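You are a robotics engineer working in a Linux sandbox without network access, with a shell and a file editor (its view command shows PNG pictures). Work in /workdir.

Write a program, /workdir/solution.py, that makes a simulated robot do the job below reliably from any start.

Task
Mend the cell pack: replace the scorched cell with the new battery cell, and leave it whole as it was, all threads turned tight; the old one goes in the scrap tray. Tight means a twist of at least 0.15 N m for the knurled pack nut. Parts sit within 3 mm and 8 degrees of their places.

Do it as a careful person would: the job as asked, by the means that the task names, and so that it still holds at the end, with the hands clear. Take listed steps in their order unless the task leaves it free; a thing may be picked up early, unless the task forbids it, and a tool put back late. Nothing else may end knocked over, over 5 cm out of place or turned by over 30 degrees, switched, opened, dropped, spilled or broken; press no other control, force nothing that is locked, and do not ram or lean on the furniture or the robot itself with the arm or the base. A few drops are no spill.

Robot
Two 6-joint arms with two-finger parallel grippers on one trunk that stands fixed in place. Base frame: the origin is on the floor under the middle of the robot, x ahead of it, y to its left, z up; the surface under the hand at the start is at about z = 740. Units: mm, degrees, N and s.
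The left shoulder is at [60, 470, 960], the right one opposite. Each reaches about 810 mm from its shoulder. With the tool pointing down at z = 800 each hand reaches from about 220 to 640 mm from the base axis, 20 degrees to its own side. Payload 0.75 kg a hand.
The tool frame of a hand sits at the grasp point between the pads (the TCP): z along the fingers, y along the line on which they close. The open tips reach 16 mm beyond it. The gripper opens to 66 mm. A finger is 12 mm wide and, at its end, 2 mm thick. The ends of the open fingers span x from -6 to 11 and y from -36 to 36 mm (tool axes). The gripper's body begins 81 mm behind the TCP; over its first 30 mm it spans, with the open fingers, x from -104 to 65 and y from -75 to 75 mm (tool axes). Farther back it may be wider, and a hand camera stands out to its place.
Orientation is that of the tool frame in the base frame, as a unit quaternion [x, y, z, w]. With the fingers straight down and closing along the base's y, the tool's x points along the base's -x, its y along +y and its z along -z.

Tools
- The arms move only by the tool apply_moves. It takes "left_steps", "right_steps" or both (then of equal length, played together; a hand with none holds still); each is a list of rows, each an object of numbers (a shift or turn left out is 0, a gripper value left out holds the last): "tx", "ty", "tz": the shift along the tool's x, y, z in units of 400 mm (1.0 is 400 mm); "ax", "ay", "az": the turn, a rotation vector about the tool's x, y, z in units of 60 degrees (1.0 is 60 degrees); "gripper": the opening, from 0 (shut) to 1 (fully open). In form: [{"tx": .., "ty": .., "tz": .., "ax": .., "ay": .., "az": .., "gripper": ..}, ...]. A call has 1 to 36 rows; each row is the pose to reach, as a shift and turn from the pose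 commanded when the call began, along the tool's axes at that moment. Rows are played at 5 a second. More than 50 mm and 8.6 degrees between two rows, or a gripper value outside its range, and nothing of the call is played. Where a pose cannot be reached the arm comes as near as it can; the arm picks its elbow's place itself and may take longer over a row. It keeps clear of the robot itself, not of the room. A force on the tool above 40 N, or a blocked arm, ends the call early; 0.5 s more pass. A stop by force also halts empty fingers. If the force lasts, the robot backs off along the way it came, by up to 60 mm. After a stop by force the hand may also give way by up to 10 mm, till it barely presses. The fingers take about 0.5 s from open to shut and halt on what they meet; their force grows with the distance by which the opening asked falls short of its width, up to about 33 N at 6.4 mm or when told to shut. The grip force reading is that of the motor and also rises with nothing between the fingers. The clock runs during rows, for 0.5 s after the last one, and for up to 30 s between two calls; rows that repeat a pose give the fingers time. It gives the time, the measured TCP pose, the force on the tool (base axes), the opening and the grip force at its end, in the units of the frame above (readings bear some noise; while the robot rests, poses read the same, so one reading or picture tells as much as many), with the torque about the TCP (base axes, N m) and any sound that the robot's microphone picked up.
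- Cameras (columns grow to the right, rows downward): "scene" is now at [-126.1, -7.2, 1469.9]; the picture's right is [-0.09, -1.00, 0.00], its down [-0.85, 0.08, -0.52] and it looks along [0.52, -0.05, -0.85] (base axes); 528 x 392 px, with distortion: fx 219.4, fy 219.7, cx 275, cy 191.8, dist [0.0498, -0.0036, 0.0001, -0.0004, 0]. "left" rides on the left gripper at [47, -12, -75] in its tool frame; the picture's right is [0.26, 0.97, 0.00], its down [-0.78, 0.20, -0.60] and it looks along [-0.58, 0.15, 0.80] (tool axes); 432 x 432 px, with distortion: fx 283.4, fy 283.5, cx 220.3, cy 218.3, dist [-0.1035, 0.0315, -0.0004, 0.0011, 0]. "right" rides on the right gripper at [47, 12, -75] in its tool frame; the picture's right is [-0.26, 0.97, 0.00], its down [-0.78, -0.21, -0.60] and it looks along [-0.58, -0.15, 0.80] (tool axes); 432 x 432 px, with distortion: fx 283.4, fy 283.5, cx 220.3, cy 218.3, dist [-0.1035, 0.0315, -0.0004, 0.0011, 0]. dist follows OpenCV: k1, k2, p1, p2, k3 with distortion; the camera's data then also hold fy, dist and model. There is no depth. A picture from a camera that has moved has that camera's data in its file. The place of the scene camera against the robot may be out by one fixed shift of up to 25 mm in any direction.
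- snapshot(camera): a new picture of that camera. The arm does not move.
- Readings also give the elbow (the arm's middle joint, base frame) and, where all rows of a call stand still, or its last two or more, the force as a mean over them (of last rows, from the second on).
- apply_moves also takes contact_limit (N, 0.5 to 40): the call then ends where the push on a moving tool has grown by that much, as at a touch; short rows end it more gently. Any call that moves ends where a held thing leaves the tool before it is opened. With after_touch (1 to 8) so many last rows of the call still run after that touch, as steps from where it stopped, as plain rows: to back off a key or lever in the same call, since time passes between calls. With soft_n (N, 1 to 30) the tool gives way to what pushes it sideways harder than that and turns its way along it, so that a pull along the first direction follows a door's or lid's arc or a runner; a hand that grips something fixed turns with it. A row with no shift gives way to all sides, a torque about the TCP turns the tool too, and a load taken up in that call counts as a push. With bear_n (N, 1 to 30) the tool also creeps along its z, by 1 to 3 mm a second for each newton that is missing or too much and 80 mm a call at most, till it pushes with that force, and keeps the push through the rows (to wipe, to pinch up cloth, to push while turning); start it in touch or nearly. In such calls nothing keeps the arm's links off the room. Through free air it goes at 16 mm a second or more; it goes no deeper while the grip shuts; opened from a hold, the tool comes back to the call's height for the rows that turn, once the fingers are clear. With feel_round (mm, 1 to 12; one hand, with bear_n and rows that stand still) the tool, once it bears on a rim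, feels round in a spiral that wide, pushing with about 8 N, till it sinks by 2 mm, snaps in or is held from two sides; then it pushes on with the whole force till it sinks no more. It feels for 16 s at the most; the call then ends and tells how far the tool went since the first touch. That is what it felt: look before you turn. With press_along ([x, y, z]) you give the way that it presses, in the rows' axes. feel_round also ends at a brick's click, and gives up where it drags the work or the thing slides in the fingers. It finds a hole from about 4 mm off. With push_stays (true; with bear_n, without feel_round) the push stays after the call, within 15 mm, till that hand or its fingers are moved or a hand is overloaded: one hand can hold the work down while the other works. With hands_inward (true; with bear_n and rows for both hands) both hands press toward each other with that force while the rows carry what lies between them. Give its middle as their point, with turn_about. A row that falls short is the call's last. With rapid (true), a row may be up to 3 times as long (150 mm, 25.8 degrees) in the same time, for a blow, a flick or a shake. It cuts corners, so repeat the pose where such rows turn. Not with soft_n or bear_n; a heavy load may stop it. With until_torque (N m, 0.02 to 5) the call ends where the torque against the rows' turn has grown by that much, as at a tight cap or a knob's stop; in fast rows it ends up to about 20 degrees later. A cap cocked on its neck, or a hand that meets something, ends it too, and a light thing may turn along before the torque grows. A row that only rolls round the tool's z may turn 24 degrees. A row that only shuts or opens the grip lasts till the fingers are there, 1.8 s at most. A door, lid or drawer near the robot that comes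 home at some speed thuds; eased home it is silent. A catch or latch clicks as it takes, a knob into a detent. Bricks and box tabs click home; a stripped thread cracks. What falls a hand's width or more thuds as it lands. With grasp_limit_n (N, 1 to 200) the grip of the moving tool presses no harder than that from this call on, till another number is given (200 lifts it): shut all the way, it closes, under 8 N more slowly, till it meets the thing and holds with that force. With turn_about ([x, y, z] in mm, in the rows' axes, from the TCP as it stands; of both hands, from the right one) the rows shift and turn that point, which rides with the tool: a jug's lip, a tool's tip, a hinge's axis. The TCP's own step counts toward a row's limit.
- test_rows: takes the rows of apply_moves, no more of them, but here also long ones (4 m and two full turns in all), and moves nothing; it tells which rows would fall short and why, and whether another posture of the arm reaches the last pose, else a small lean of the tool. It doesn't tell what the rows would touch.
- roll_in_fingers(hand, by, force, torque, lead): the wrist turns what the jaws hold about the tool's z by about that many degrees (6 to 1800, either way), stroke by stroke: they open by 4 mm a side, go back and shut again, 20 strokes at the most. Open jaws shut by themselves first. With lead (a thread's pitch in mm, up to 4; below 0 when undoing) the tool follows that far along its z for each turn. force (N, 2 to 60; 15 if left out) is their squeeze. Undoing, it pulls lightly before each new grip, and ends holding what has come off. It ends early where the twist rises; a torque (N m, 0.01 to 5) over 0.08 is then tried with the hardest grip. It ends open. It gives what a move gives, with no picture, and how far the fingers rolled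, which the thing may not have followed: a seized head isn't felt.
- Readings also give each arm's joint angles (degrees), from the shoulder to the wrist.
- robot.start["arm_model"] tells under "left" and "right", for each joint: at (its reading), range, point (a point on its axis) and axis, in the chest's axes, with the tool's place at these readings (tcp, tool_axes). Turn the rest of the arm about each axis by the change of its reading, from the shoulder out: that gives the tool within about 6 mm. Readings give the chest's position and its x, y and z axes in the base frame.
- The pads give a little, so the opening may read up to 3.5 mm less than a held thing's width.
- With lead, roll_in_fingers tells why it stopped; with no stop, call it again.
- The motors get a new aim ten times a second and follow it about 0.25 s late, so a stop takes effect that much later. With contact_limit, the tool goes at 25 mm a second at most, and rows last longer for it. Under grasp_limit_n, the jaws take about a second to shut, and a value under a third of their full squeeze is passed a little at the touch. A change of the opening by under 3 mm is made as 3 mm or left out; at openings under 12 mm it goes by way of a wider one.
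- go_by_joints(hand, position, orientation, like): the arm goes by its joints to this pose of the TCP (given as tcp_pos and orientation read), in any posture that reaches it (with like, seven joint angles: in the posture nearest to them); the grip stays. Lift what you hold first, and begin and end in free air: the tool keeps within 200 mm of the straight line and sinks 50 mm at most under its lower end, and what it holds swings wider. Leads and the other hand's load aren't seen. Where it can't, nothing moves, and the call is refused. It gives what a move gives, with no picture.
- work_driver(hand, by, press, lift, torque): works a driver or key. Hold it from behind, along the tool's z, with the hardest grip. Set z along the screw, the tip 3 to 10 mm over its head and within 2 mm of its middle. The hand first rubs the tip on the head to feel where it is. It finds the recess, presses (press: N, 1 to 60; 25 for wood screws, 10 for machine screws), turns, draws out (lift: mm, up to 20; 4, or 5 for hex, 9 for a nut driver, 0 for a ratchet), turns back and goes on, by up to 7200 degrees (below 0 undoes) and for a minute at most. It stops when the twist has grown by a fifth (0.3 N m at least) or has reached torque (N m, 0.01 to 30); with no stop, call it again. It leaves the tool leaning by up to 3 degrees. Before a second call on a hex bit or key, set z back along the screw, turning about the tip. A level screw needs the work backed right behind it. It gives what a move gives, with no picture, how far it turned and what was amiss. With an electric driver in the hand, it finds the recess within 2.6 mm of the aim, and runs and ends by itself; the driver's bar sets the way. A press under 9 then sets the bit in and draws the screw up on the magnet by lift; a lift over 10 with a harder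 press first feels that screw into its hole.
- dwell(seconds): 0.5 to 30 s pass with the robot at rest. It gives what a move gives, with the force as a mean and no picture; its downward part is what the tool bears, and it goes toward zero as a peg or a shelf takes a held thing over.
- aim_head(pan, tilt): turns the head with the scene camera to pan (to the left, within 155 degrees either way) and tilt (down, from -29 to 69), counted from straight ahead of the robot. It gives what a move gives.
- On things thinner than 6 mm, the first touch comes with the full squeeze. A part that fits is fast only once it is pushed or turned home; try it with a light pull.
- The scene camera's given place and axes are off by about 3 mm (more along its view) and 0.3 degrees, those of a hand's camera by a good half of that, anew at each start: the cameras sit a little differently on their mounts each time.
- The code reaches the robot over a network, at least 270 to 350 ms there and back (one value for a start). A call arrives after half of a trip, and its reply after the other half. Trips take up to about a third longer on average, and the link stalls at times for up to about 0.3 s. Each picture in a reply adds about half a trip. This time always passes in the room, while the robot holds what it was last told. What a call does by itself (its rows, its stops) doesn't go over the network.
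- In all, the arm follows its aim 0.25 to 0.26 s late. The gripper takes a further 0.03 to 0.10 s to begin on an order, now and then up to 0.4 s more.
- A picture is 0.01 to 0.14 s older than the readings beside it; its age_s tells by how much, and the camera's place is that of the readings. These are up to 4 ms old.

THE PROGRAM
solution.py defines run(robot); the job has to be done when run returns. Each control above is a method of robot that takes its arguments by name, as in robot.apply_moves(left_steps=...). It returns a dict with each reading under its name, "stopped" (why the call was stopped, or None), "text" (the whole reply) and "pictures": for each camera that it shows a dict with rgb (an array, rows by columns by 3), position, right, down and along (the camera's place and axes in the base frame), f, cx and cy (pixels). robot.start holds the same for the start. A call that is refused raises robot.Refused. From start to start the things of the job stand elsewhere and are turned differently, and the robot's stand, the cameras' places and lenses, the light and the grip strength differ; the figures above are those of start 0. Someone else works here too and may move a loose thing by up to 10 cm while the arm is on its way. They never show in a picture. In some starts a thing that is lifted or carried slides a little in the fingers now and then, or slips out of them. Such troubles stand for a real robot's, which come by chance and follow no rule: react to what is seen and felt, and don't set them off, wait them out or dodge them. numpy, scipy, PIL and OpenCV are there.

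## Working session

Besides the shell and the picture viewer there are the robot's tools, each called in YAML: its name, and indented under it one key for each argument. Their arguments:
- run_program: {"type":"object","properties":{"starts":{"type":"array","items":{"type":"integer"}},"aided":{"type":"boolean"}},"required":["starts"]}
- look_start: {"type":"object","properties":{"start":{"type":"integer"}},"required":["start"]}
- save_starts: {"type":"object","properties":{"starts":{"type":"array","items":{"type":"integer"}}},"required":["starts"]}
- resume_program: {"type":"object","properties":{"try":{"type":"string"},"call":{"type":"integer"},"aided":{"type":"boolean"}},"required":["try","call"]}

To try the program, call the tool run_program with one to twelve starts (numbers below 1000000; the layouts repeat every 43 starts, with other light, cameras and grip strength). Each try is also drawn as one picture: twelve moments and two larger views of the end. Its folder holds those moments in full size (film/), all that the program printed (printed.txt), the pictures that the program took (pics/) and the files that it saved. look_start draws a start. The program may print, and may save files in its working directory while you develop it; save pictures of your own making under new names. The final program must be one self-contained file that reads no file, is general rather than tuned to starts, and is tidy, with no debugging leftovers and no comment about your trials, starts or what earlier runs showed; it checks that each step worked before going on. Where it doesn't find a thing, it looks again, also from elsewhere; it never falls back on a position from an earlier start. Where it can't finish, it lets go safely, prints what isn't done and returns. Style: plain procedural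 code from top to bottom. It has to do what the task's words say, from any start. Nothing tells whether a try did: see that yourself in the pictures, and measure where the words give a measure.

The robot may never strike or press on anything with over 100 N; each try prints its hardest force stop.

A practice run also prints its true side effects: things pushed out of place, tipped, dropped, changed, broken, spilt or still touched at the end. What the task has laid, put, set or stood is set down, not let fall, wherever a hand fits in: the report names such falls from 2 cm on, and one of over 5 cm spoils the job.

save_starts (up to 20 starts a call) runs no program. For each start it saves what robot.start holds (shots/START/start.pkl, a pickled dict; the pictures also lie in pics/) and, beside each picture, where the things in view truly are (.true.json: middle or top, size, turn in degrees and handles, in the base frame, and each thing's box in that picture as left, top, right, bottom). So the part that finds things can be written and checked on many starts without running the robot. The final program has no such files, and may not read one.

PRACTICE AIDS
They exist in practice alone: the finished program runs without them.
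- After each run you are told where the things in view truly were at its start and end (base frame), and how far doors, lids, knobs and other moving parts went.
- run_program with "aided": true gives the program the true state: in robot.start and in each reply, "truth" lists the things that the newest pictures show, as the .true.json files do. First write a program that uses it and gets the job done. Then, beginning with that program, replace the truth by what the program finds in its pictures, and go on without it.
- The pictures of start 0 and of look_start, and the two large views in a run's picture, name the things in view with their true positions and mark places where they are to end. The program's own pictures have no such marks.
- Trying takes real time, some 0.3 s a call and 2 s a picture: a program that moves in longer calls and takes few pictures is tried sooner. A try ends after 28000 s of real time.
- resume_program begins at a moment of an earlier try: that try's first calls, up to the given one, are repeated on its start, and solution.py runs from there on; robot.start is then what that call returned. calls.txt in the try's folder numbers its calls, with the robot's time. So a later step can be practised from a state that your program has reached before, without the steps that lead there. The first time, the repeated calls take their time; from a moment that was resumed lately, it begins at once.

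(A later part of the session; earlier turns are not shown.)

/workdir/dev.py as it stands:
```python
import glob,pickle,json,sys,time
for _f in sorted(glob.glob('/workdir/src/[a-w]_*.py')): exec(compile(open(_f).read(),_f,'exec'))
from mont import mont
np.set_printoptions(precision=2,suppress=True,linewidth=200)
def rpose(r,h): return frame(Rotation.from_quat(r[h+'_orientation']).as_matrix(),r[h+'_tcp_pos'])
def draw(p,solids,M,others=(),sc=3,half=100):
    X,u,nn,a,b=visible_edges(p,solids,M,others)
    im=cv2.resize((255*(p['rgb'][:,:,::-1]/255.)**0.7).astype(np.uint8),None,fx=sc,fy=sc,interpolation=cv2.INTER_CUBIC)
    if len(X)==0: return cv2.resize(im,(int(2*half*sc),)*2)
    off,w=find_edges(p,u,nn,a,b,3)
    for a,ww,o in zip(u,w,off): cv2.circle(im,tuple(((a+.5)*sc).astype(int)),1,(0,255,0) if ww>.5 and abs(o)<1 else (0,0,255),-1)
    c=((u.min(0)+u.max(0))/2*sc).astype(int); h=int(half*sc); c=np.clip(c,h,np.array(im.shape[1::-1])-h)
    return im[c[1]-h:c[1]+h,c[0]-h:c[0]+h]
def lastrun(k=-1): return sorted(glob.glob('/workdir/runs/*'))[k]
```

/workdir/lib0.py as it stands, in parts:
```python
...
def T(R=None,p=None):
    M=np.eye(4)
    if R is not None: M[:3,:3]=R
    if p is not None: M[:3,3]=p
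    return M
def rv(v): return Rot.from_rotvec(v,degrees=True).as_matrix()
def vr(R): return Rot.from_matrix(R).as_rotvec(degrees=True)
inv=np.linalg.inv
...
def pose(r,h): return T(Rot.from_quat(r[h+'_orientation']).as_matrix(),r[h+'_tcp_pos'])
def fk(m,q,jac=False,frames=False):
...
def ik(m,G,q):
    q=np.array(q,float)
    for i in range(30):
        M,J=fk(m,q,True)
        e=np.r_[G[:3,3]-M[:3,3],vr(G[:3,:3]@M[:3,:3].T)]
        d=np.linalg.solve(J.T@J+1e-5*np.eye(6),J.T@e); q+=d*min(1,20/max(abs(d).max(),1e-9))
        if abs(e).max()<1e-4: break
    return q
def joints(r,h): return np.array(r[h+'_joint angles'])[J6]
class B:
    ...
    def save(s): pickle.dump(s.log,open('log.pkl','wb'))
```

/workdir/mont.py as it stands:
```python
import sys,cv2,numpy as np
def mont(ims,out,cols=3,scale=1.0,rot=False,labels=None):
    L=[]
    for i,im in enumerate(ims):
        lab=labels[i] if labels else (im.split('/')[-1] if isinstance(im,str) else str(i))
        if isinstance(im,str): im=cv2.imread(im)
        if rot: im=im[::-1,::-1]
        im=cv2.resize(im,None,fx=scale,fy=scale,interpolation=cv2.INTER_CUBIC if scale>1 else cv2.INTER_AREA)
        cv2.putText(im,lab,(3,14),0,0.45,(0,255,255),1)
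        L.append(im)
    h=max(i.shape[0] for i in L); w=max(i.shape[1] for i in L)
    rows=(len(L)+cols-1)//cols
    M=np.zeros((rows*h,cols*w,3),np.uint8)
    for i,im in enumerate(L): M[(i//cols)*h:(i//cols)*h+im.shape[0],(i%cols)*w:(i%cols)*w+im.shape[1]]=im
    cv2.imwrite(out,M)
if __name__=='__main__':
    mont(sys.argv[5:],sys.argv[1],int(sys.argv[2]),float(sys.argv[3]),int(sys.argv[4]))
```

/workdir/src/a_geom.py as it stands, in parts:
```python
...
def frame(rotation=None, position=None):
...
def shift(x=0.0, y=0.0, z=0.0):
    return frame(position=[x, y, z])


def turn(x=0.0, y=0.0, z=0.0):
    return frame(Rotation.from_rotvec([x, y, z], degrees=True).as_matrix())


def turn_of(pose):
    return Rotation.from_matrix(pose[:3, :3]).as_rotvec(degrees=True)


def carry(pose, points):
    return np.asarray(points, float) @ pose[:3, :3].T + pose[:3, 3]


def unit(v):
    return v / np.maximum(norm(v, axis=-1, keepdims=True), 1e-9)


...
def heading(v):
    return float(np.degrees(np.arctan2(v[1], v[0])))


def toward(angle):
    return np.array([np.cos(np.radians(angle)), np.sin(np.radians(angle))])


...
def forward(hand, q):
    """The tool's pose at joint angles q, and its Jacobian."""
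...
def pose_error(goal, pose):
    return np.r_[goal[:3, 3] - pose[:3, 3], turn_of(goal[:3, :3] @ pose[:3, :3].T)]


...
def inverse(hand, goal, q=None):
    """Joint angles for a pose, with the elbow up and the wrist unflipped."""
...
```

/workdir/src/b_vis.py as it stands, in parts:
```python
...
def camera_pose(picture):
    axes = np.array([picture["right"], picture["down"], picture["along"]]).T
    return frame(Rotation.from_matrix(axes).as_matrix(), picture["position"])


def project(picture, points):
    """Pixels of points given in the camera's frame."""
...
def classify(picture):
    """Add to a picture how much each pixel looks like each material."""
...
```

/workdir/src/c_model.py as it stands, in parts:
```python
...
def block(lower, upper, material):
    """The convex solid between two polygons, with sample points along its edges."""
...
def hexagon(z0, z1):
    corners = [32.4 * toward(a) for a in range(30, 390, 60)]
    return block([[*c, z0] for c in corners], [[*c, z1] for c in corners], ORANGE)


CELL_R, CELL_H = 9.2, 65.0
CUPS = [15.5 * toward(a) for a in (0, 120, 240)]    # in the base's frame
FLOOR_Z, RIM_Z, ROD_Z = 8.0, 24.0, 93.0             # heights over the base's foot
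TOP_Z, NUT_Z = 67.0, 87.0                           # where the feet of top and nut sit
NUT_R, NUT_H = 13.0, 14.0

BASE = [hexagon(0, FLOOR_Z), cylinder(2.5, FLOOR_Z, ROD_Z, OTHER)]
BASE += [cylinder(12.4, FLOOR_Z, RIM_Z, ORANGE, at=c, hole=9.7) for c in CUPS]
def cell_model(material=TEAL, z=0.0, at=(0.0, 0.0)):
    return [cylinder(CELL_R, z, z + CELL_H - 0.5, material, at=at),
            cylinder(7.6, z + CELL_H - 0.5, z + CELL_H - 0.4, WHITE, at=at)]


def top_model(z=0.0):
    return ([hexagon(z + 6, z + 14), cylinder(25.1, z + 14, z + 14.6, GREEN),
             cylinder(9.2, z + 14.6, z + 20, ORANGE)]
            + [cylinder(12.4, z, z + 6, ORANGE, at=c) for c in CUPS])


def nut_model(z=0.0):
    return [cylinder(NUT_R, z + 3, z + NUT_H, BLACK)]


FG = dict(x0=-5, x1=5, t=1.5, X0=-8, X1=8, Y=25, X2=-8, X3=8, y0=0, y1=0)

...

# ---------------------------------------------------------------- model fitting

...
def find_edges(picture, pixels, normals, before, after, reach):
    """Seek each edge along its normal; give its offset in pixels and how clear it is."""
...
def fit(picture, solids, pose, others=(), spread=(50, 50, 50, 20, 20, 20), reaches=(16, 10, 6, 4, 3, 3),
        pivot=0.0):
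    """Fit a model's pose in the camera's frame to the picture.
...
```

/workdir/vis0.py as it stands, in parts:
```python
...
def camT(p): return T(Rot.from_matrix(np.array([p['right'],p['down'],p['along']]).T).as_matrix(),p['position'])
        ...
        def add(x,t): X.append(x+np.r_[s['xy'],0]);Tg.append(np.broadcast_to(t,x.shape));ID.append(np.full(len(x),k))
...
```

View /tmp/a.png

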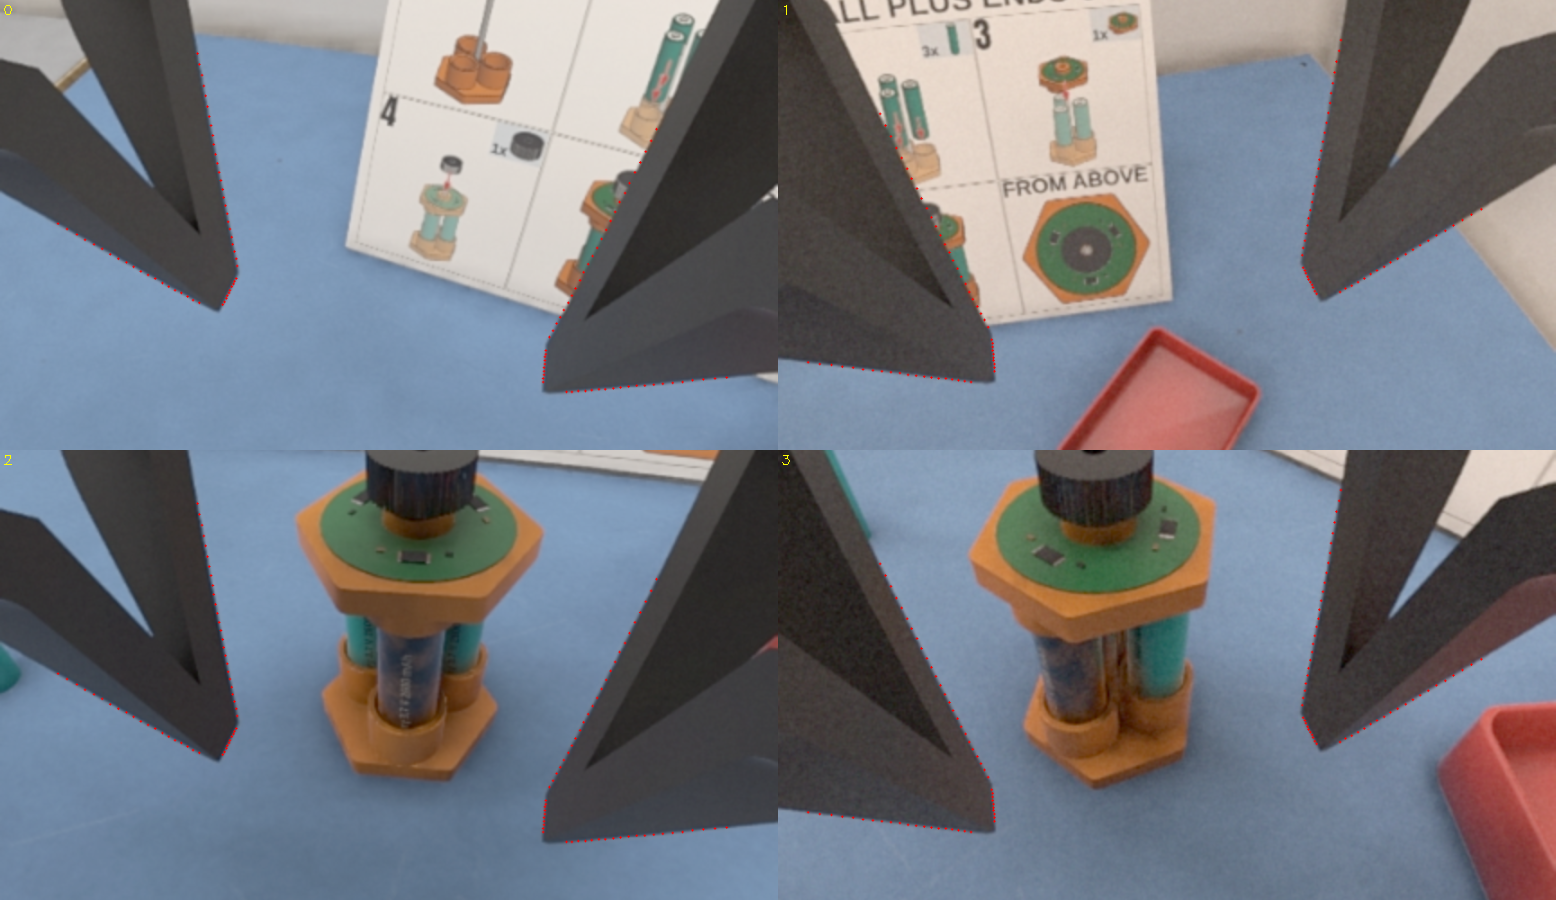

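```bash
cd /workdir; cat > an7.py <<'E'
exec(open('dev.py').read())
L=pickle.load(open('runs/005_start1/log.pkl','rb'))
pics=[(c,r['pictures'][c[0]]) for k,c,r in L if k=='snap'][1:]
for (h,r),p in [((h,L[0][2]),L[0][2]['pictures'][h]) for h in HANDS]+pics[0:20:2]+pics[32:52:2]:
    A=rpose(r,h);E=inv(A)@camera_pose(p); d=E[:3,3]-[47,12 if h=='right' else -12,-75]
    print(h,r[h+'_joint angles'][6],d,A[:3,:3]@d,turn_of(E))
E
python3 an7.py
```

```text
left 53.4 [ 0.17 -0.08  0.42] [-0.18 -0.08 -0.42] [-31.26 -23.96  72.48]
right 49.7 [-0.76  2.33 -0.12] [0.75 2.34 0.1 ] [-25.6  -33.4  100.85]
left 90.2 [0.13 0.2  1.84] [-0.2   0.09 -1.84] [-31.28 -23.95  72.53]
left 94.5 [-0.93 -0.21  0.44] [ 0.92  0.27 -0.44] [-31.21 -23.97  72.39]
left 50.9 [0.   0.31 0.47] [ 0.05  0.32 -0.46] [-31.2  -24.05  72.54]
left 53.7 [0.04 0.15 0.4 ] [-0.02  0.16 -0.4 ] [-31.16 -23.94  72.46]
left 10.6 [0.27 0.04 0.11] [-0.14  0.23 -0.11] [-31.15 -23.91  72.57]
left 11.1 [ 0.91 -0.2   0.29] [-0.73  0.57 -0.28] [-31.18 -23.88  72.45]
left -29.4 [ 0.43 -0.36 -0.08] [-0.36  0.43  0.08] [-31.2  -23.93  72.56]
left -31.7 [ 1.21 -0.51  0.44] [-0.52  1.21 -0.42] [-31.07 -23.85  72.51]
left -69.6 [ 0.4  -0.64  0.25] [-0.23  0.72 -0.25] [-31.12 -23.92  72.45]
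left -73.5 [ 0.77 -0.79  0.41] [-0.12  1.1  -0.39] [-31.07 -24.03  72.54]
right 89.3 [-0.08  1.98 -0.08] [1.05 1.68 0.08] [-25.74 -33.28 101.01]
right 93.6 [0.28 2.28 0.27] [ 0.89  2.12 -0.26] [-25.72 -33.39 100.97]
right 49.5 [-1.03  1.85  0.17] [ 0.69  1.99 -0.23] [-25.81 -33.35 100.86]
right 52.5 [-0.92  1.63  0.52] [ 0.6   1.76 -0.57] [-25.76 -33.32 100.9 ]
right 9.5 [-2.    0.95 -0.46] [0.57 2.14 0.46] [-25.75 -33.33 100.82]
right 9.9 [-1.25  0.8   0.55] [ 0.18  1.46 -0.58] [-25.72 -33.47 100.87]
right -30.2 [-1.43 -0.36  0.45] [ 0.37  1.42 -0.45] [-25.69 -33.39 100.68]
right -32.7 [-1.19  0.01  0.55] [-0.02  1.18 -0.57] [-25.67 -33.41 100.89]
right -70.2 [-0.62 -1.24  0.07] [ 0.55  1.27 -0.07] [-25.65 -33.45 100.82]
right -74.2 [-0.59 -1.19 -0.03] [ 0.54  1.22 -0.  ] [-25.74 -33.41 100.77]
```

```bash
cd /workdir; cat > an5.py <<'E'
from vis0 import *
from scipy.optimize import least_squares
np.set_printoptions(precision=2,suppress=True,linewidth=200)
L=pickle.load(open('runs/005_start1/log.pkl','rb')); m=L[0][2]['arm_model']
pics=[(c,r['pictures'][c[0]]) for k,c,r in L if k=='snap'][1:]
g,Ms=pickle.load(open('/tmp/ms.pkl','rb'))
print('fingers',np.add([47.17,-12.08,-74.58],[.79,0,-2.42]),np.add([46.24,14.33,-75.12],[3.13,-1.8,-.25]))
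for h in('left','right'):
  for src in('cam','tcp','joints'):
    D=[(r,p,M) for ((hh,r),p),M in zip(pics,Ms) if hh==h]
    E0=T(rv([-31.19,-23.95,72.46]),[47,-12,-75]) if h=='left' else T(rv([-25.67,-33.37,100.85]),[47,12,-75])
    qs=[dict(cam=ik(m[h],camT(p)@inv(E0),joints(r,h)),tcp=ik(m[h],pose(r,h),joints(r,h)),joints=joints(r,h))[src] for r,p,M in D]
    def res(x,raw=False):
        W=T(rv([0,0,178+x[14]]),[332+x[12],-8+x[13],740]); E=T(p=x[6:9])@E0@T(rv(x[9:12])); out=[]
        for q,(r,p,M) in zip(qs,D):
            A=fk(m[h],q+x[:6])@E@M@T(p=[0,0,80]); B=W@T(p=[0,0,80])
            out.append(np.r_[A[:3,3]-B[:3,3],vr(A[:3,:3]@B[:3,:3].T)])
        if raw: return np.array(out)
        return np.r_[np.ravel(out)/.15,x[:6]/2,x[6:9]/1.5,x[9:12]/.2,x[12:]/[20,20,5]]
    s=least_squares(res,np.zeros(15)); r=res(s.x,True); print(h,src,s.x[:6],s.x[6:9]+E0[:3,3],s.x[9:],'res',r.std(0), r[20:].std(0))
    if h=='right' and src!='joints': print(r[:,:2].T.round(1))
E
python3 an5.py
```

```text
fingers [ 47.96 -12.08 -77.  ] [ 49.37  12.53 -75.37]
left cam [ 0.75 -0.12  0.12 -2.75 -1.92  1.09] [ 48.25 -11.63 -76.13] [ 0.07  0.15  0.08  7.53  3.7  -0.37] res [0.29 0.23 0.25 0.08 0.11 0.12] [0.09 0.14 0.11 0.03 0.03 0.04]
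left tcp [ 0.71 -0.13  0.42 -2.7  -2.28  1.02] [ 47.98 -12.36 -77.34] [ 0.18  0.21  0.15  7.41  3.09 -0.36] res [0.31 0.35 0.59 0.13 0.13 0.14] [0.2  0.31 0.1  0.11 0.06 0.07]
left joints [ 0.68  0.29  0.04 -2.67 -2.25  0.75] [ 48.38 -12.21 -79.25] [ 0.08  0.19  0.13  7.88  2.46 -0.6 ] res [0.39 0.38 0.66 0.13 0.12 0.13] [0.23 0.35 0.3  0.09 0.05 0.05]
right cam [ 0.49 -0.12  0.2  -1.94 -0.82  1.8 ] [ 49.9   12.   -76.11] [-0.05  0.    0.04  3.58 -2.92 -0.39] res [0.26 0.2  0.26 0.1  0.1  0.13] [0.1  0.1  0.11 0.03 0.02 0.05]
[[-0.3 -0.3  0.2  0.7 -0.4 -0.2  0.5  0.5 -0.4 -0.2  0.2  0.1  0.1 -0.  -0.2 -0.1  0.2  0.4 -0.  -0.4 -0.1  0.   0.  -0.3  0.1  0.1  0.1 -0.1 -0.   0.  -0.  -0.1]
 [ 0.1  0.3 -0.1 -0.3  0.3 -0.1  0.  -0.1 -0.2 -0.2  0.2  0.1 -0.1 -0.2  0.2  0.4 -0.2 -0.2  0.2  0.6  0.  -0.1 -0.1 -0.  -0.  -0.1  0.1  0.1 -0.1 -0.2 -0.2 -0. ]]
right tcp [ 0.5  -0.45  0.7  -1.94 -1.08  1.94] [ 49.99  12.53 -75.26] [-0.02  0.    0.03  2.12 -5.27 -0.48] res [0.38 0.32 0.55 0.13 0.1  0.15] [0.26 0.28 0.24 0.08 0.07 0.1 ]
[[-0.3 -0.5  0.4  0.7 -0.5 -0.4  0.6  0.9 -0.4 -0.2  0.2  0.4  0.1 -0.1 -0.  -0.1  0.2  0.4  0.1 -0.6 -0.2  0.1  0.1  0.1  0.1 -0.3  0.2 -0.7  0.2 -0.3 -0.  -0.2]
 [ 0.5  0.1 -0.1 -0.4  0.3 -0.6 -0.   0.5 -0.5 -0.2  0.2 -0.2 -0.  -0.2  0.3  0.3 -0.4  0.   0.1  0.7 -0.2 -0.2 -0.1  0.4  0.2 -0.1 -0.2  0.   0.5 -0.5 -0.1 -0.1]]
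right joints [ 0.48 -0.53  0.77 -1.88 -1.05  1.72] [ 50.01  12.38 -74.81] [-0.05 -0.03  0.    2.11 -5.51 -0.31] res [0.4  0.32 0.59 0.12 0.11 0.15] [0.38 0.32 0.3  0.07 0.05 0.07]
```

```bash
cd /workdir; sed -i "s/for src in('cam','tcp','joints')/for src in('cam',)/; s/A=fk(m\[h\],q+x\[:6\])@E@M@T(p=\[0,0,80\]); B=W@T(p=\[0,0,80\])/A=fk(m[h],q+x[:6]+(q-qs[22])*x[16:22])@E@T(M[:3,:3],M[:3,3]*(1+x[15]))@T(p=[0,0,80*(1+x[15])]); B=W@T(p=[0,0,80])/; s/x\[12:\]\/\[20,20,5\]/x[12:]\/([20,20,5,.05]+[SG]*6)/; s/np.zeros(15)/np.zeros(22)/; s/x\[9:\],'res'/x[9:15],s.x[15:]*100,'res'/; /if h=='right' and/d" an5.py; for v in 1e-6 .02; do (echo SG=$v; cat an5.py) > /tmp/x.py; PYTHONPATH=. python3 /tmp/x.py; done
```

```text
Traceback (most recent call last):
  File "/tmp/x.py", line 2, in <module>
    from vis0 import *
  File "/workdir/vis0.py", line 2, in <module>
    import cv2
ModuleNotFoundError: No module named 'cv2'
Traceback (most recent call last):
  File "/tmp/x.py", line 2, in <module>
    from vis0 import *
  File "/workdir/vis0.py", line 2, in <module>
    import cv2
ModuleNotFoundError: No module named 'cv2'
```

```bash
cd /workdir; for v in 1e-6 .02; do (echo SG=$v; cat an5.py) > x.py; python3 x.py; done
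```

```text
fingers [ 47.96 -12.08 -77.  ] [ 49.37  12.53 -75.37]
left cam [ 0.74  0.28 -0.33 -2.74 -1.81  1.07] [ 47.54 -11.52 -76.24] [ 0.03  0.14  0.08  8.03  2.66 -0.38] [-1.13  0.   -0.   -0.   -0.    0.   -0.  ] res [0.13 0.14 0.18 0.09 0.12 0.12] [0.09 0.13 0.11 0.03 0.03 0.04]
right cam [ 0.48  0.23 -0.2  -1.93 -0.71  1.77] [ 49.19  11.88 -76.01] [-0.09  0.01  0.04  4.1  -1.94 -0.37] [-1.1  0.  -0.  -0.  -0.   0.   0. ] res [0.13 0.1  0.15 0.1  0.1  0.13] [0.11 0.1  0.09 0.03 0.02 0.04]
fingers [ 47.96 -12.08 -77.  ] [ 49.37  12.53 -75.37]
left cam [ 0.74 -0.03  0.2  -2.75 -2.04  1.08] [ 46.83 -11.4  -74.52] [ 0.08  0.15  0.09  7.58  3.45 -0.37] [-2.2  -0.45 -1.5  -1.39  0.01 -1.14 -0.04] res [0.11 0.13 0.16 0.09 0.11 0.12] [0.09 0.14 0.11 0.03 0.03 0.04]
right cam [ 0.48 -0.08  0.18 -1.93 -0.79  1.78] [ 48.97  11.86 -74.73] [-0.06  0.    0.04  3.62 -2.79 -0.38] [-1.31  0.27 -0.36 -0.4  -0.32 -0.27  0.06] res [0.13 0.1  0.15 0.1  0.09 0.12] [0.11 0.1  0.09 0.03 0.02 0.04]
```

```bash
cd /workdir; python3 - <<'E'
s=open('src/c_model.py').read()
a=s.index("FG = dict"); b=s.index("# ---------------------------------------------------------------- model fitting")
s=s[:a]+'''FINGER_TIP = np.array([[-1.4, 0, TIP], [8.1, 0, TIP], [8.1, 3.3, TIP], [-1.4, 3.3, TIP]])
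FINGER_ROOT = np.array([[-17.9, 4.5, -30], [17.7, 4.5, -30], [17.7, 21.9, -30], [-17.9, 21.9, -30]])


def finger_model(width):
    gap = np.array([0, width / 2, 0])
    root = FINGER_TIP + 1.6 * (FINGER_ROOT - FINGER_TIP)
    return [block((FINGER_TIP + gap) * [1, s, 1], (root + gap) * [1, s, 1], FINGER) for s in (-1, 1)]


'''+s[b:]
s=s.replace("32.4 * toward","32.1 * toward").replace("15.5 * toward","15.4 * toward").replace("hexagon(0, FLOOR_Z)","hexagon(1.0, FLOOR_Z + 0.5)").replace("12.4","12.3").replace("25.1, z + 14, z + 14.6","24.85, z + 14, z + 14.7").replace("9.2, z + 14.6","9.1, z + 14.7").replace("NUT_R, NUT_H = 13.0","NUT_R, NUT_H = 12.9")
open('src/c_model.py','w').write(s)
E
cat > src/d_move.py <<'E'
# ---------------------------------------------------------------- moving

def call(name, **arguments):
    """Call the robot and keep its readings."""
    reply = getattr(STATE["robot"], name)(**arguments)
    if "left_tcp_pos" in reply:
        STATE["reply"] = reply
        for arm in ARMS.values():
            arm["seen"] = None
    return reply


def reading(hand, name):
    return STATE["reply"][hand + "_" + name]


def joints(hand):
    return np.array(reading(hand, "joint angles"))[JOINTS]


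def read_pose(hand):
    """The tool's pose as the motors tell it; the camera's place tells it most finely."""
    arm = ARMS[hand]
    if arm["seen"] is not None:
        return arm["seen"]
    return frame(Rotation.from_quat(reading(hand, "orientation")).as_matrix(), reading(hand, "tcp_pos") + arm["bias"])


def tool(hand):
    """The tool's true pose."""
    return forward(hand, inverse(hand, read_pose(hand), joints(hand)) + ARMS[hand]["offsets"])[0]


def as_read(hand, pose):
    """What the motors tell when the tool truly has this pose."""
    q = inverse(hand, pose)
    return forward(hand, q - ARMS[hand]["offsets"])[0] @ inv(forward(hand, q)[0]) @ pose


def displaced(pose, change):
    """A pose shifted and turned about its own origin, in the base's axes."""
    return frame(turn(*change[3:])[:3, :3] @ pose[:3, :3], pose[:3, 3] + change[:3])


def play(hand, aims, opening=None, **options):
    """Command a list of poses as the motors reckon them, and keep track of the last."""
    arm = ARMS[hand]
    rows = []
    for aim in aims:
        step = inv(arm["aim"]) @ aim
        values = np.r_[step[:3, 3] / 400, turn_of(step) / 60]
        rows.append(dict(zip(("tx", "ty", "tz", "ax", "ay", "az"), map(float, values))))
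        if opening is not None:
            rows[-1]["gripper"] = float(np.clip(opening / FULL_OPEN, 0, 1))
    reply = call("apply_moves", **{hand + "_steps": rows}, **options)
    lead = np.zeros(6)
    if not reply["stopped"] and "out of reach" not in reply["text"] and "bear_n" not in options:
        lead = np.clip(pose_error(aims[-1], read_pose(hand)), [-6, -6, -16, -1.5, -1.5, -3], [6, 6, 18, 1.5, 1.5, 3])
    arm["aim"] = displaced(read_pose(hand), lead)
    return reply


def move(hand, goal, opening=None, step=30.0, **options):
    """Go in a straight line to a true pose, turning the way the wrist allows."""
    arm = ARMS[hand]
    rise = goal[2, 3] - tool(hand)[2, 3]
    start, end = arm["aim"], shift(z=np.interp(rise, [-10, 0, 10], [-2, 3, 10])) @ as_read(hand, goal)
    q_start, q_end = inverse(hand, start, joints(hand)), inverse(hand, end)
    spin = (q_end - q_start) @ [1, 0, 0, 0, 0, -1] * (-1 if hand == "left" else 1)
    rest = turn_of(inv(turn(z=spin) @ start) @ end)
    count = int(max(norm(end[:3, 3] - start[:3, 3]) / step, (abs(spin) + norm(rest)) / 8)) + 1
    aims = [frame((turn(z=spin * t) @ start @ turn(*rest * t))[:3, :3], start[:3, 3] * (1 - t) + end[:3, 3] * t)
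            for t in np.arange(1, count + 1) / count]
    for k in range(0, count, 20):
        reply = play(hand, aims[max(k - 1, 0):k + 20], opening, **options)
        if reply["stopped"] or "out of reach" in reply["text"]:
            return False
    return True


def nudge(hand, change, step=4.0, **options):
    """Shift and turn the commanded pose a little, in the base's axes."""
    count = int(max(norm(change[:3]) / step, norm(change[3:]) / 6)) + 1
    return play(hand, [displaced(ARMS[hand]["aim"], change * k / count) for k in range(1, count + 1)], **options)


def settle(hand, goal, near=1.0, height=1.5, tries=12):
    """Correct the soft joints' lag until the tool rests at the goal."""
    for _ in range(tries):
        if near < 0.8 and ARMS[hand]["seen"] is None:
            snapshot(hand)
        error = pose_error(goal, tool(hand))
        trace("settle", error, reading(hand, "wrist_force"))
        if norm(error[:2]) < near and abs(error[2]) < height and abs(error[3:]).max() < 0.5 + near:
            return True
        error[3:] *= abs(error[3:]) > 0.35
        if nudge(hand, error * min(1, 40 / norm(error)), step=8)["stopped"]:
            break
    return False


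def grip(hand, opening, force=200):
    """Set the fingers, and give the width at which they come to rest."""
    play(hand, [ARMS[hand]["aim"]] * 3, opening, grasp_limit_n=force)
    return reading(hand, "width")


def snapshot(hand):
    """A hand camera's picture; its place also refines the tool's pose."""
    arm = ARMS[hand]
    picture = call("snapshot", camera=hand)["pictures"][hand]
    arm["seen"] = camera_pose(picture) @ inv(MOUNTS[hand])
    arm["bias"] = 0.5 * arm["bias"] + 0.5 * (arm["seen"][:3, 3] - reading(hand, "tcp_pos"))
    return picture


def look(hand):
    """A classified hand picture with the camera's true pose and the fingers that hide part of it."""
    picture = classify(snapshot(hand))
    mount = ARMS[hand]["mount"]
    picture["q"] = inverse(hand, read_pose(hand), joints(hand))
    picture["pose"] = tool(hand) @ mount
    picture["fingers"] = [(finger_model(reading(hand, "width")), inv(mount))]
    return picture


def upright(xy, z, facing):
    """The tool pointing down at a place, its camera looking toward a heading."""
    return frame(turn(z=facing)[:3, :3] @ DOWN, [xy[0], xy[1], z])


# ---------------------------------------------------------------- calibration

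MOUNTS = {"left": shift(47, -12, -75) @ turn(-31.19, -23.95, 72.46),
          "right": shift(47, 12, -75) @ turn(-25.67, -33.37, 100.85)}


def calibrate_mount(hand, picture):
    """Find where the camera sits on the hand from the outline of the open fingers."""
    lines = [(FINGER_ROOT[0], FINGER_TIP[0], np.linspace(0.05, 0.96, 25)),
             (FINGER_TIP[0], FINGER_TIP[1], np.linspace(0.15, 0.85, 10)),
             (FINGER_TIP[2], FINGER_ROOT[2], np.linspace(0.04, 0.7, 20))]
    points = np.array([a + (b - a) * t for a, b, steps in lines for t in steps]) + [0, reading(hand, "width") / 2, 0]
    ways = np.array([unit(b - a) for a, b, steps in lines for _ in steps])
    points, ways = np.vstack([points, points * [1, -1, 1]]), np.vstack([ways, ways * [-1, 1, -1]])

    def pixels_at(offset, where):
        return project(picture, carry(inv(shift(*offset) @ MOUNTS[hand]), where))

    offset = np.zeros(3)
    for reach in (25, 16, 10, 6, 3):
        pixels = pixels_at(offset, points)
        way = unit(pixels_at(offset, points + 0.1 * ways) - pixels)
        normals = np.c_[way[:, 1], -way[:, 0]]
        away, clear = find_edges(picture, pixels, normals, np.full(len(way), BLACK), np.full(len(way), BACK), reach)
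        found = pixels + away[:, None] * normals
        result = least_squares(lambda x: np.r_[((pixels_at(x, points) - found) * normals).sum(1) * clear, x / 2],
                               offset, loss="cauchy", f_scale=reach / 4)
        offset = result.x
    share = np.mean((clear > 0.5) & (abs(result.fun[:-3]) < 1))
    trace("mount", hand, offset, share)
    if share > 0.6:
        ARMS[hand]["mount"] = shift(*offset) @ MOUNTS[hand]
    return share > 0.6


def calibrate_arm(hand, views):
    """Find the joints' offsets that make views of the standing pack agree.

    views holds pairs of joint readings and the pack's pose in the camera's frame.
    Gives the pack's pose and the largest disagreement that is left.
    """
    arm = ARMS[hand]
    first = forward(hand, views[0][0] + arm["offsets"])[0] @ arm["mount"] @ views[0][1]

    def pack_at(x):
        return shift(*first[:2, 3] + x[9:11], TABLE_Z) @ turn(z=heading(first[:3, 0]) + x[11])

    def misses(x):
        mount = shift(*x[6:9]) @ arm["mount"]
        errors = [pose_error(forward(hand, q + x[:6])[0] @ mount @ seen @ shift(z=80), pack_at(x) @ shift(z=80))
                  for q, seen in views]
        return np.r_[np.ravel(errors) / 0.2, x / [0.4, 0.5, 0.5, 3, 3, 2, 0.3, 0.3, 0.3, 50, 50, 20]]

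    result = least_squares(misses, np.r_[arm["offsets"], np.zeros(6)])
    worst = 0.2 * abs(result.fun[:-12]).max()
    trace("calibrate", hand, result.x, worst)
    if worst < 1.2:
        arm["offsets"], arm["mount"] = result.x[:6], shift(*result.x[6:9]) @ arm["mount"]
    return pack_at(result.x), worst


def begin(robot):
    start = robot.start
    STATE.clear()
    STATE.update(robot=robot, reply=start, chest=shift(*start["chest position"]))
    for hand in HANDS:
        ARMS[hand] = dict(model=start["arm_model"][hand], offsets=np.zeros(6), mount=MOUNTS[hand],
                          bias=np.zeros(3), seen=None)
        ARMS[hand]["aim"] = read_pose(hand)
        calibrate_mount(hand, classify(start["pictures"][hand]))


E
cat >> dev.py <<'E'
_TR=[None]
def trace(*a):
    if _TR[0] is None: _TR[0]=open('o.txt','w') if '/runs/' in __import__('os').getcwd() else sys.stdout
    print(STATE.get('reply',{}).get('time'),*[round(float(x),2) if isinstance(x,(float,np.floating)) else x for x in a],file=_TR[0],flush=True)
def extra(r): return [l for l in r['text'].split('\n') if not l.startswith(('left_','right_','chest','head','time','left joints allow','right joints allow'))]
def truth(name,r=None): return [(t['centre'],t['yaw'],t['tilt']) for t in (r or STATE['reply'])['truth'] if t['name']==name]
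def checkpoint(name,**kw):
    pickle.dump((ARMS,{k:v for k,v in STATE.items() if k!='robot'},kw),open(name+'.pkl','wb')); trace('CHECKPOINT',name,_N[0])
def restore(robot,path):
    a,s,kw=pickle.load(open(path,'rb')); ARMS.update(a); STATE.update(s); STATE['robot']=robot; return kw
_N=[0]; _call=call
def call(name,**kw):
    _N[0]+=1; r=_call(name,**kw)
    if name!='snapshot' and (extra(r) or r['stopped']): trace('  #',_N[0],name,r['stopped'],extra(r))
    return r
def dump(p,name): pickle.dump({k:v for k,v in p.items() if k not in('like','image')},open(name+'.pic','wb'))
def load(f): return classify(pickle.load(open(f,'rb')))
E
cat > solution.py <<'E'
import sys; sys.path.insert(0,'/workdir')
exec(open('/workdir/dev.py').read())
def run(robot):
    begin(robot); h='left'
    c,yaw,_=truth('cell pack base')[0]; W=shift(c[0],c[1],740)@turn(z=yaw-90)
    PACK=BASE+top_model(TOP_Z)+nut_model(NUT_Z)+[s for k,c in enumerate(CUPS) for s in cell_model(OTHER,8,c)]
    move('right',upright([300,-330],1050,0))
    move(h,upright(W[:2,3],950,-10)); views=[]
    for f,back,z in((10,35,870),(-110,35,870),(-50,10,865)):
        move(h,upright(W[:2,3]-back*toward(f),z,f)); t=time.time(); p=look(h); t1=time.time()
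        M,q,n=fit(p,PACK,inv(p['pose'])@W,p['fingers'],reaches=(30,20,12,8,5,3,3),pivot=80); trace('fit',q,n,t1-t,time.time()-t1)
        views.append((p['q'],M)); W,_=calibrate_arm(h,views)
    G=upright(W[:2,3],862,-50); move(h,G); settle(h,G,.3)
    def see():
        p=look(h); M,q,n=fit(p,PACK,inv(p['pose'])@W,p['fingers'],pivot=80); A=p['pose']@M
        trace('see',q,n,pose_error(A@shift(z=90),W@shift(z=90)),'tool',pose_error(tool(h),G),reading(h,'width'),reading(h,'gripper_force'),reading(h,'wrist_force'),reading(h,'moment'))
    see(); grip(h,36)
    G=upright(W[:2,3],843,-50); settle(h,G,.3,.7); see()
    checkpoint('atnut',W=W,G=G)
    grip(h,0,15); see()
    for k in range(3):
        nudge(h,np.array([0,0,0,0,0,5.])); see()
    grip(h,36); see()
E
```

```text
(no output)
```

run_program:
  starts: [1]
  aided: true

```text
start 1: the program ran to its end; ended at 60 s after 59 calls; force stops 0; side effects: none; picture: runs/008_start1/film.png
truly, at the start (base frame, mm): cell pack base middle [332.0, -8.0, 787.0], turned -92.0 degrees; battery cell middle [339.0, -22.0, 780.0], turned -92.0 degrees; battery cell middle [338.0, 161.0, 772.0], turned -91.0 degrees; cell pack top middle [332.0, -8.0, 817.0], turned -92.0 degrees; knurled pack nut middle [332.0, -8.0, 834.0], turned -92.0 degrees; scorched cell middle [316.0, -8.0, 780.0], turned -92.0 degrees; scrap top [382.0, -201.0, 744.0], turned -50.0 degrees; scrap tray middle [382.0, -201.0, 757.0], turned -50.0 degrees; leaflet middle [626.0, -51.0, 873.0], turned -97.0 degrees
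truly, at the end (base frame, mm): cell pack base middle [331.0, -9.0, 787.0], turned -89.0 degrees; battery cell middle [338.0, 161.0, 772.0], turned -91.0 degrees; cell pack top middle [331.0, -9.0, 817.0], turned -89.0 degrees; knurled pack nut middle [331.0, -9.0, 834.0], turned -82.0 degrees; scorched cell middle [315.0, -10.0, 780.0], turned -89.0 degrees; scrap top [382.0, -201.0, 744.0], turned -50.0 degrees; scrap tray middle [382.0, -201.0, 757.0], turned -50.0 degrees; leaflet middle [626.0, -51.0, 873.0], turned -97.0 degrees
```

```bash
cd /workdir; D=$(ls -d runs/*|tail -1); cat $D/o.txt; python3 mont.py /tmp/a.png 3 1.2 1 $(ls $D/pics/*left.png | tail -6 | sed -n '1p;2p;5p')
```

```text
0.0 mount left [ 0.92  0.03 -1.82] 0.98
0.0 mount right [ 2.35  0.42 -0.17] 0.97
5.6 fit 0.86 325 2.13 0.17
5.6 calibrate left [ 0.01  0.04 -0.   -1.95 -1.76  0.03  0.    0.    0.   14.01 -4.49 -0.5 ] 0.01
10.5 fit 0.93 305 1.42 0.17
10.5 calibrate left [ 0.    0.07  0.07 -2.63 -1.75  2.09 -0.07  0.01  0.02  1.95  2.88  2.3 ] 0.53
13.8 fit 0.89 263 1.38 0.16
13.8 calibrate left [-0.    0.1  -0.   -2.67 -1.72  1.69 -0.02  0.26 -0.   -0.49 -0.59  0.14] 0.57
15.6 settle [ 0.09 -0.63 -1.24  0.02  0.22  0.28] [-6.6, 8.4, -1.2]
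17.2 settle [-0.74  0.42 -0.57  0.05  0.23  0.27] [-5.1, 8.8, -0.5]
18.8 settle [-0.73  0.4  -0.46  0.04  0.23  0.27] [1.9, -1.7, 1.5]
20.4 settle [ 0.15 -0.43  1.91 -0.23  0.07  0.19] [3.1, -3.5, 1.8]
22.1 settle [ 0.84 -0.53  1.81 -0.24  0.07  0.19] [-2.6, 3.9, -0.7]
23.8 settle [ 0.54  0.36 -0.72 -0.19  0.07  0.2 ] [-3.9, 6.9, -1.0]
25.5 settle [ 0.42  0.48 -0.84 -0.17  0.09  0.2 ] [-4.5, 6.8, -0.8]
27.2 settle [ 0.09  0.47 -0.85 -0.16  0.1   0.17] [-2.6, 4.4, -0.5]
28.8 settle [-0.02  0.47 -0.75 -0.17  0.1   0.16] [0.3, 0.5, 1.9]
30.4 settle [-0.04  0.49 -0.58 -0.14  0.12  0.16] [0.7, -1.0, 1.3]
32.0 settle [ 0.41 -0.51  2.22 -0.3   0.09  0.18] [2.3, -4.1, 0.9]
33.6 settle [-0.95  0.3  -0.65 -0.11  0.18  0.11] [-5.5, 8.9, 0.7]
35.2 see 0.91 266 [-0.22 -0.18  0.3  -0.05  0.24  0.21] tool [ 1.06 -0.29  0.65  0.11 -0.19 -0.11] 65.9 0.0 [0.7, 0.2, 0.7] [0.02, 0.03, 0.0]
37.6 settle [ -0.46   0.37 -19.37  -0.06   0.05   0.13] [0.4, -1.6, 0.7]
39.6 settle [-0.92  0.44 -5.39  0.28  0.22  0.28] [-1.0, -0.6, 2.6]
41.3 settle [-0.45 -0.29  0.19  0.29  0.24  0.26] [0.5, -0.5, 2.6]
42.9 settle [ 0.11 -1.34  2.17  0.1   0.13  0.27] [1.1, -1.4, 3.0]
44.6 settle [ 0.29 -1.55  2.46  0.01  0.07  0.27] [-4.0, 6.5, 0.0]
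46.3 settle [-0.1  -0.04 -0.76  0.05  0.08  0.32] [-5.9, 9.2, 0.5]
47.9 settle [-0.12  0.07  0.31 -0.02  0.03  0.33] [-4.6, 8.7, 1.0]
47.9 see 0.85 193 [-0.01 -0.21  0.13 -0.07  0.21  0.31] tool [ 0.13 -0.18 -0.31  0.01 -0.03 -0.33] 35.9 0.1 [-4.6, 8.7, 1.0] [-0.09, -0.1, -0.01]
47.9 CHECKPOINT atnut 49
51.2 see 0.88 173 [-0.65  0.05  0.32 -0.2   0.1   0.04] tool [-0.04 -1.19 -0.26 -0.16 -0.12 -0.3 ] 24.6 16.3 [-1.4, 2.0, 1.2] [0.2, 0.02, -0.06]
53.0 see 0.84 167 [-0.73 -0.57  0.24  0.18  0.4   3.27] tool [-0.06 -1.72 -0.39 -0.15 -0.11  4.67] 24.6 15.6 [-1.3, 3.5, 2.9] [0.13, 0.15, -0.01]
54.9 see 0.84 165 [-0.82 -1.06  0.1   0.11  0.25  3.66] tool [ 0.14 -2.22 -0.99 -0.34 -0.13  9.34] 24.6 15.6 [4.0, -6.3, 6.0] [0.25, 0.02, -0.1]
56.7 see 0.84 168 [-0.78 -1.07  0.1   0.13  0.27  4.21] tool [ 0.27 -2.08 -1.02 -0.69 -0.25 14.36] 24.6 15.7 [3.0, -3.3, 4.8] [0.12, -0.08, -0.1]
58.9 see 0.83 197 [-1.14 -1.07  0.07  0.06  0.18  4.37] tool [-0.44 -2.23 -1.33 -0.72 -0.12 14.88] 35.5 0.0 [1.9, -3.1, 0.8] [0.11, 0.03, -0.05]
```

View /tmp/a.png

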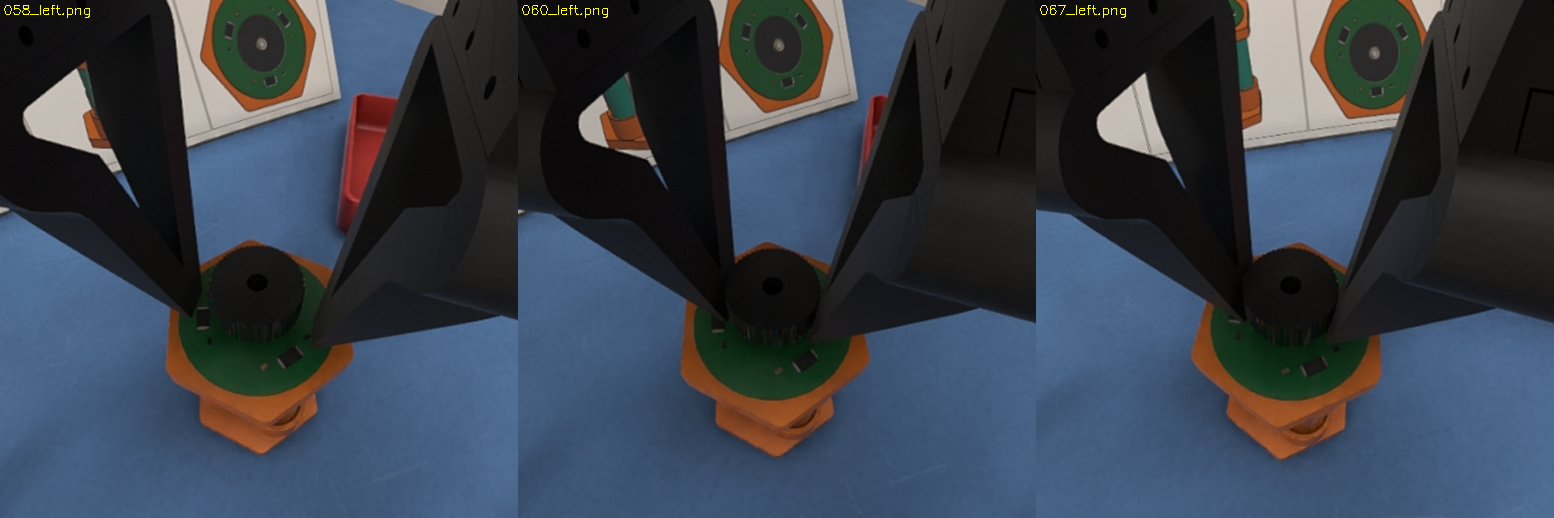

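```bash
cd /workdir; cat > solution.py <<'E'
import sys; sys.path.insert(0,'/workdir')
exec(open('/workdir/dev.py').read())
def run(robot):
    begin(robot); h='left'
    move('right',upright([300,-330],1050,0))
    move(h,upright([332,-8],900,-50))
    A=ARMS[h]['aim'].copy(); q0=inverse(h,A,joints(h)); out=[]
    sg=np.array([1,1,-1,1,1,1])
    for d in list(np.arange(0,.9,.06))+list(np.arange(.9,-.6,-.06))+[-.3,0,.3,.6,.3,0,-.3,.9,.9,.6,.3]:
        B=forward(h,q0+d*sg)[0]; ARMS[h]['aim']=A; play(h,[B]); A=B; snapshot(h)
        out.append(np.r_[d,(inverse(h,read_pose(h),q0)-q0)*sg,(joints(h)-q0)*sg,reading(h,'wrist_force'),reading(h,'moment')])
    np.save('o.npy',out)
E
```

```text
(no output)
```

run_program:
  starts: [1]
  aided: true

```text
start 1: the program ran to its end; ended at 90 s after 106 calls; force stops 0; side effects: none; picture: runs/009_start1/film.png
truly, at the start (base frame, mm): cell pack base middle [332.0, -8.0, 787.0], turned -92.0 degrees; battery cell middle [339.0, -22.0, 780.0], turned -92.0 degrees; battery cell middle [338.0, 161.0, 772.0], turned -91.0 degrees; cell pack top middle [332.0, -8.0, 817.0], turned -92.0 degrees; knurled pack nut middle [332.0, -8.0, 834.0], turned -92.0 degrees; scorched cell middle [316.0, -8.0, 780.0], turned -92.0 degrees; scrap top [382.0, -201.0, 744.0], turned -50.0 degrees; scrap tray middle [382.0, -201.0, 757.0], turned -50.0 degrees; leaflet middle [626.0, -51.0, 873.0], turned -97.0 degrees
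truly, at the end (base frame, mm): cell pack base middle [332.0, -8.0, 787.0], turned -92.0 degrees; battery cell middle [338.0, 161.0, 772.0], turned -91.0 degrees; cell pack top middle [332.0, -8.0, 817.0], turned -92.0 degrees; knurled pack nut middle [332.0, -8.0, 834.0], turned -92.0 degrees; scorched cell middle [316.0, -8.0, 780.0], turned -92.0 degrees; scrap top [382.0, -201.0, 744.0], turned -50.0 degrees; scrap tray middle [382.0, -201.0, 757.0], turned -50.0 degrees; leaflet middle [626.0, -51.0, 873.0], turned -97.0 degrees
```

```bash
cd /workdir; D=$(ls -d runs/*|tail -1); python3 -c "
import numpy as np
o=np.load('$D/o.npy')
for r in o: print(' '.join('%4d'%round(x*100) for x in r[:7]),'|',' '.join('%3d'%round(x) for x in [r[13]*.49-r[14]*.87,r[13]*.87+r[14]*.49,r[15]]))
"
```

```text
   0   12  -15   19  -24   41   64 | -10   1   0
   6   11    9   42  -12   37   23 | -11  -2  -1
  12   10   13   49  -12   39   22 |  -7   1  -1
  18   11   13   47  -12   39   22 |   1   0   0
  24   21   14   17  -10   24   20 |   5   0   2
  30   31   18   25  -11   30   27 |  -1   0   1
  36   33   18   24    1   29   28 |  -8   0  -1
  42   47   17   23    2   30   37 |  -1   1   1
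  48   48   18   20    3   28   38 |   0   0   1
  54   48   20   19    3   27   37 |  -1  -1   1
  60   58   20    8   18   17   50 |  -8  -1   0
  66   69   21   14   17   25   62 |  -8   0  -1
  72   69   45   55   68   64   64 | -10   1  -1
  78   70   45   52   68   63   65 |  -2   0   1
  84   71   55   65   69   66   65 | -11   1  -1
  90   85   53   64   71   66   74 |  -8   0   0
  90   85   57   68   71   68   74 |  -7   1   1
  84   86   60   74   71   71   74 |  -7   0  -1
  78   87   64   89   72   83   74 |  -9   0  -1
  72   85   66   80   72   83   73 |   3   0   2
  66   81   68   62   66   68   70 |   6   0   2
  60   80   68   57   65   66   70 |   4   0   2
  54   68   72   64   64   62   63 |   4   0   2
  48   64   76   69   63   63   57 |  -7   0   0
  42   56   79   74   63   62   51 | -10   0  -2
  36   53   71   47   18   32   43 |   8   0   2
  30   53   71   47   17   33   44 |   3   0   1
  24   42   73   53   17   39   45 |   5   0   1
  18   31   75   53   15   37   36 |   3   0   0
  12   19   67   37   15   33   21 |   1  -1  -1
   6   19   67   38   14   35   22 |   2   0  -1
   0    8   68   42   14   36    8 |   4  -1   0
  -6    7   67   -8   -1  -16   11 |  12   1   0
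 -12    6   63  -10   -2  -18   11 |   3  -1  -1
 -18  -11   64   -1   -2  -12   -5 |   7   0   1
 -24  -11   59   -5   -3  -14   -9 |   2   0  -1
 -30  -13   54  -21  -31  -22  -11 |   8   0   0
 -36  -15   50  -23  -32  -23  -12 |   5  -1  -2
 -42  -25   54  -10  -50  -16  -22 |   4   0  -2
 -48  -44   48  -12  -49  -17  -37 |   3   0  -2
 -54  -43   45  -12  -50  -18  -36 |   2   0  -2
 -30  -32   44  -27  -52  -23  -34 |   9   0   1
   0    0   41  -19  -49   -8  -12 |   0   1  -2
  30   24   33   -3   -7   21   -2 |  -7   0  -2
  60   68   48   98   15   99   89 | -11   0  -1
  30   50   53  108   14  103   79 |  -1   0   1
   0   31   51   75  -37   58   22 |   5  -1   1
 -30  -13   48   15  -52    3  -23 |   6   0   0
  90   96   95  147   63  132   72 | -11   0  -1
  90   96   98  152   64  132   72 |  -7   1  -1
  60   73   95  145   57  128   56 |  -4  -1   0
  30   47   97  126   11   92   42 |   7   0   2
```

```bash
cd /workdir; cat > solution.py <<'E'
import sys; sys.path.insert(0,'/workdir')
exec(open('/workdir/dev.py').read())
def run(robot):
    k=restore(robot,'/workdir/runs/008_start1/atnut.pkl'); W,G=k['W'],k['G']; h='left'
    PACK=BASE+top_model(TOP_Z)+[s for k,c in enumerate(CUPS) for s in cell_model(OTHER,8,c)]
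    Wn=[W]
    def see():
        p=look(h); M=inv(p['pose'])@Wn[0]; M,q,n=fit(p,PACK,M,p['fingers']+[(nut_model(NUT_Z),M)],pivot=80); A=p['pose']@M; Wn[0]=A
        trace('see',q,n,pose_error(A@shift(z=90),W@shift(z=90)),'tool',pose_error(tool(h),G),reading(h,'width'),reading(h,'gripper_force'),reading(h,'wrist_force'),reading(h,'moment'),truth('knurled pack nut'),truth('cell pack base'))
    for by in(-90,-180,-360,-360,-360,-360):
        r=call('roll_in_fingers',hand=h,by=by,force=15,lead=-1.0); see()
    trace(r['truth'])
E
```

```text
(no output)
```

resume_program:
  try: "008_start1"
  call: 49
  aided: true

```text
start 1: the program ran to its end; ended at 245 s after 12 calls; force stops 0; side effects: bp nut is still touched; picture: runs/010_start1/film.png
truly, at the start (base frame, mm): cell pack base middle [332.0, -8.0, 787.0], turned -92.0 degrees; battery cell middle [339.0, -22.0, 780.0], turned -92.0 degrees; battery cell middle [338.0, 161.0, 772.0], turned -91.0 degrees; cell pack top middle [332.0, -8.0, 817.0], turned -92.0 degrees; knurled pack nut middle [332.0, -8.0, 834.0], turned -92.0 degrees; scorched cell middle [316.0, -8.0, 780.0], turned -92.0 degrees; scrap top [382.0, -201.0, 744.0], turned -50.0 degrees; scrap tray middle [382.0, -201.0, 757.0], turned -50.0 degrees; leaflet middle [626.0, -51.0, 873.0], turned -97.0 degrees
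truly, at the end (base frame, mm): cell pack base middle [330.0, -11.0, 787.0], turned -150.0 degrees; battery cell middle [322.0, -24.0, 781.0], turned -150.0 degrees; battery cell middle [338.0, 161.0, 772.0], turned -91.0 degrees; cell pack top middle [330.0, -11.0, 818.0], turned -152.0 degrees; knurled pack nut middle [329.0, -11.0, 835.0], turned -11.0 degrees; scorched cell middle [323.0, 3.0, 781.0], turned -150.0 degrees; scrap top [382.0, -201.0, 744.0], turned -50.0 degrees; scrap tray middle [382.0, -201.0, 757.0], turned -50.0 degrees; leaflet middle [626.0, -51.0, 873.0], turned -97.0 degrees
```

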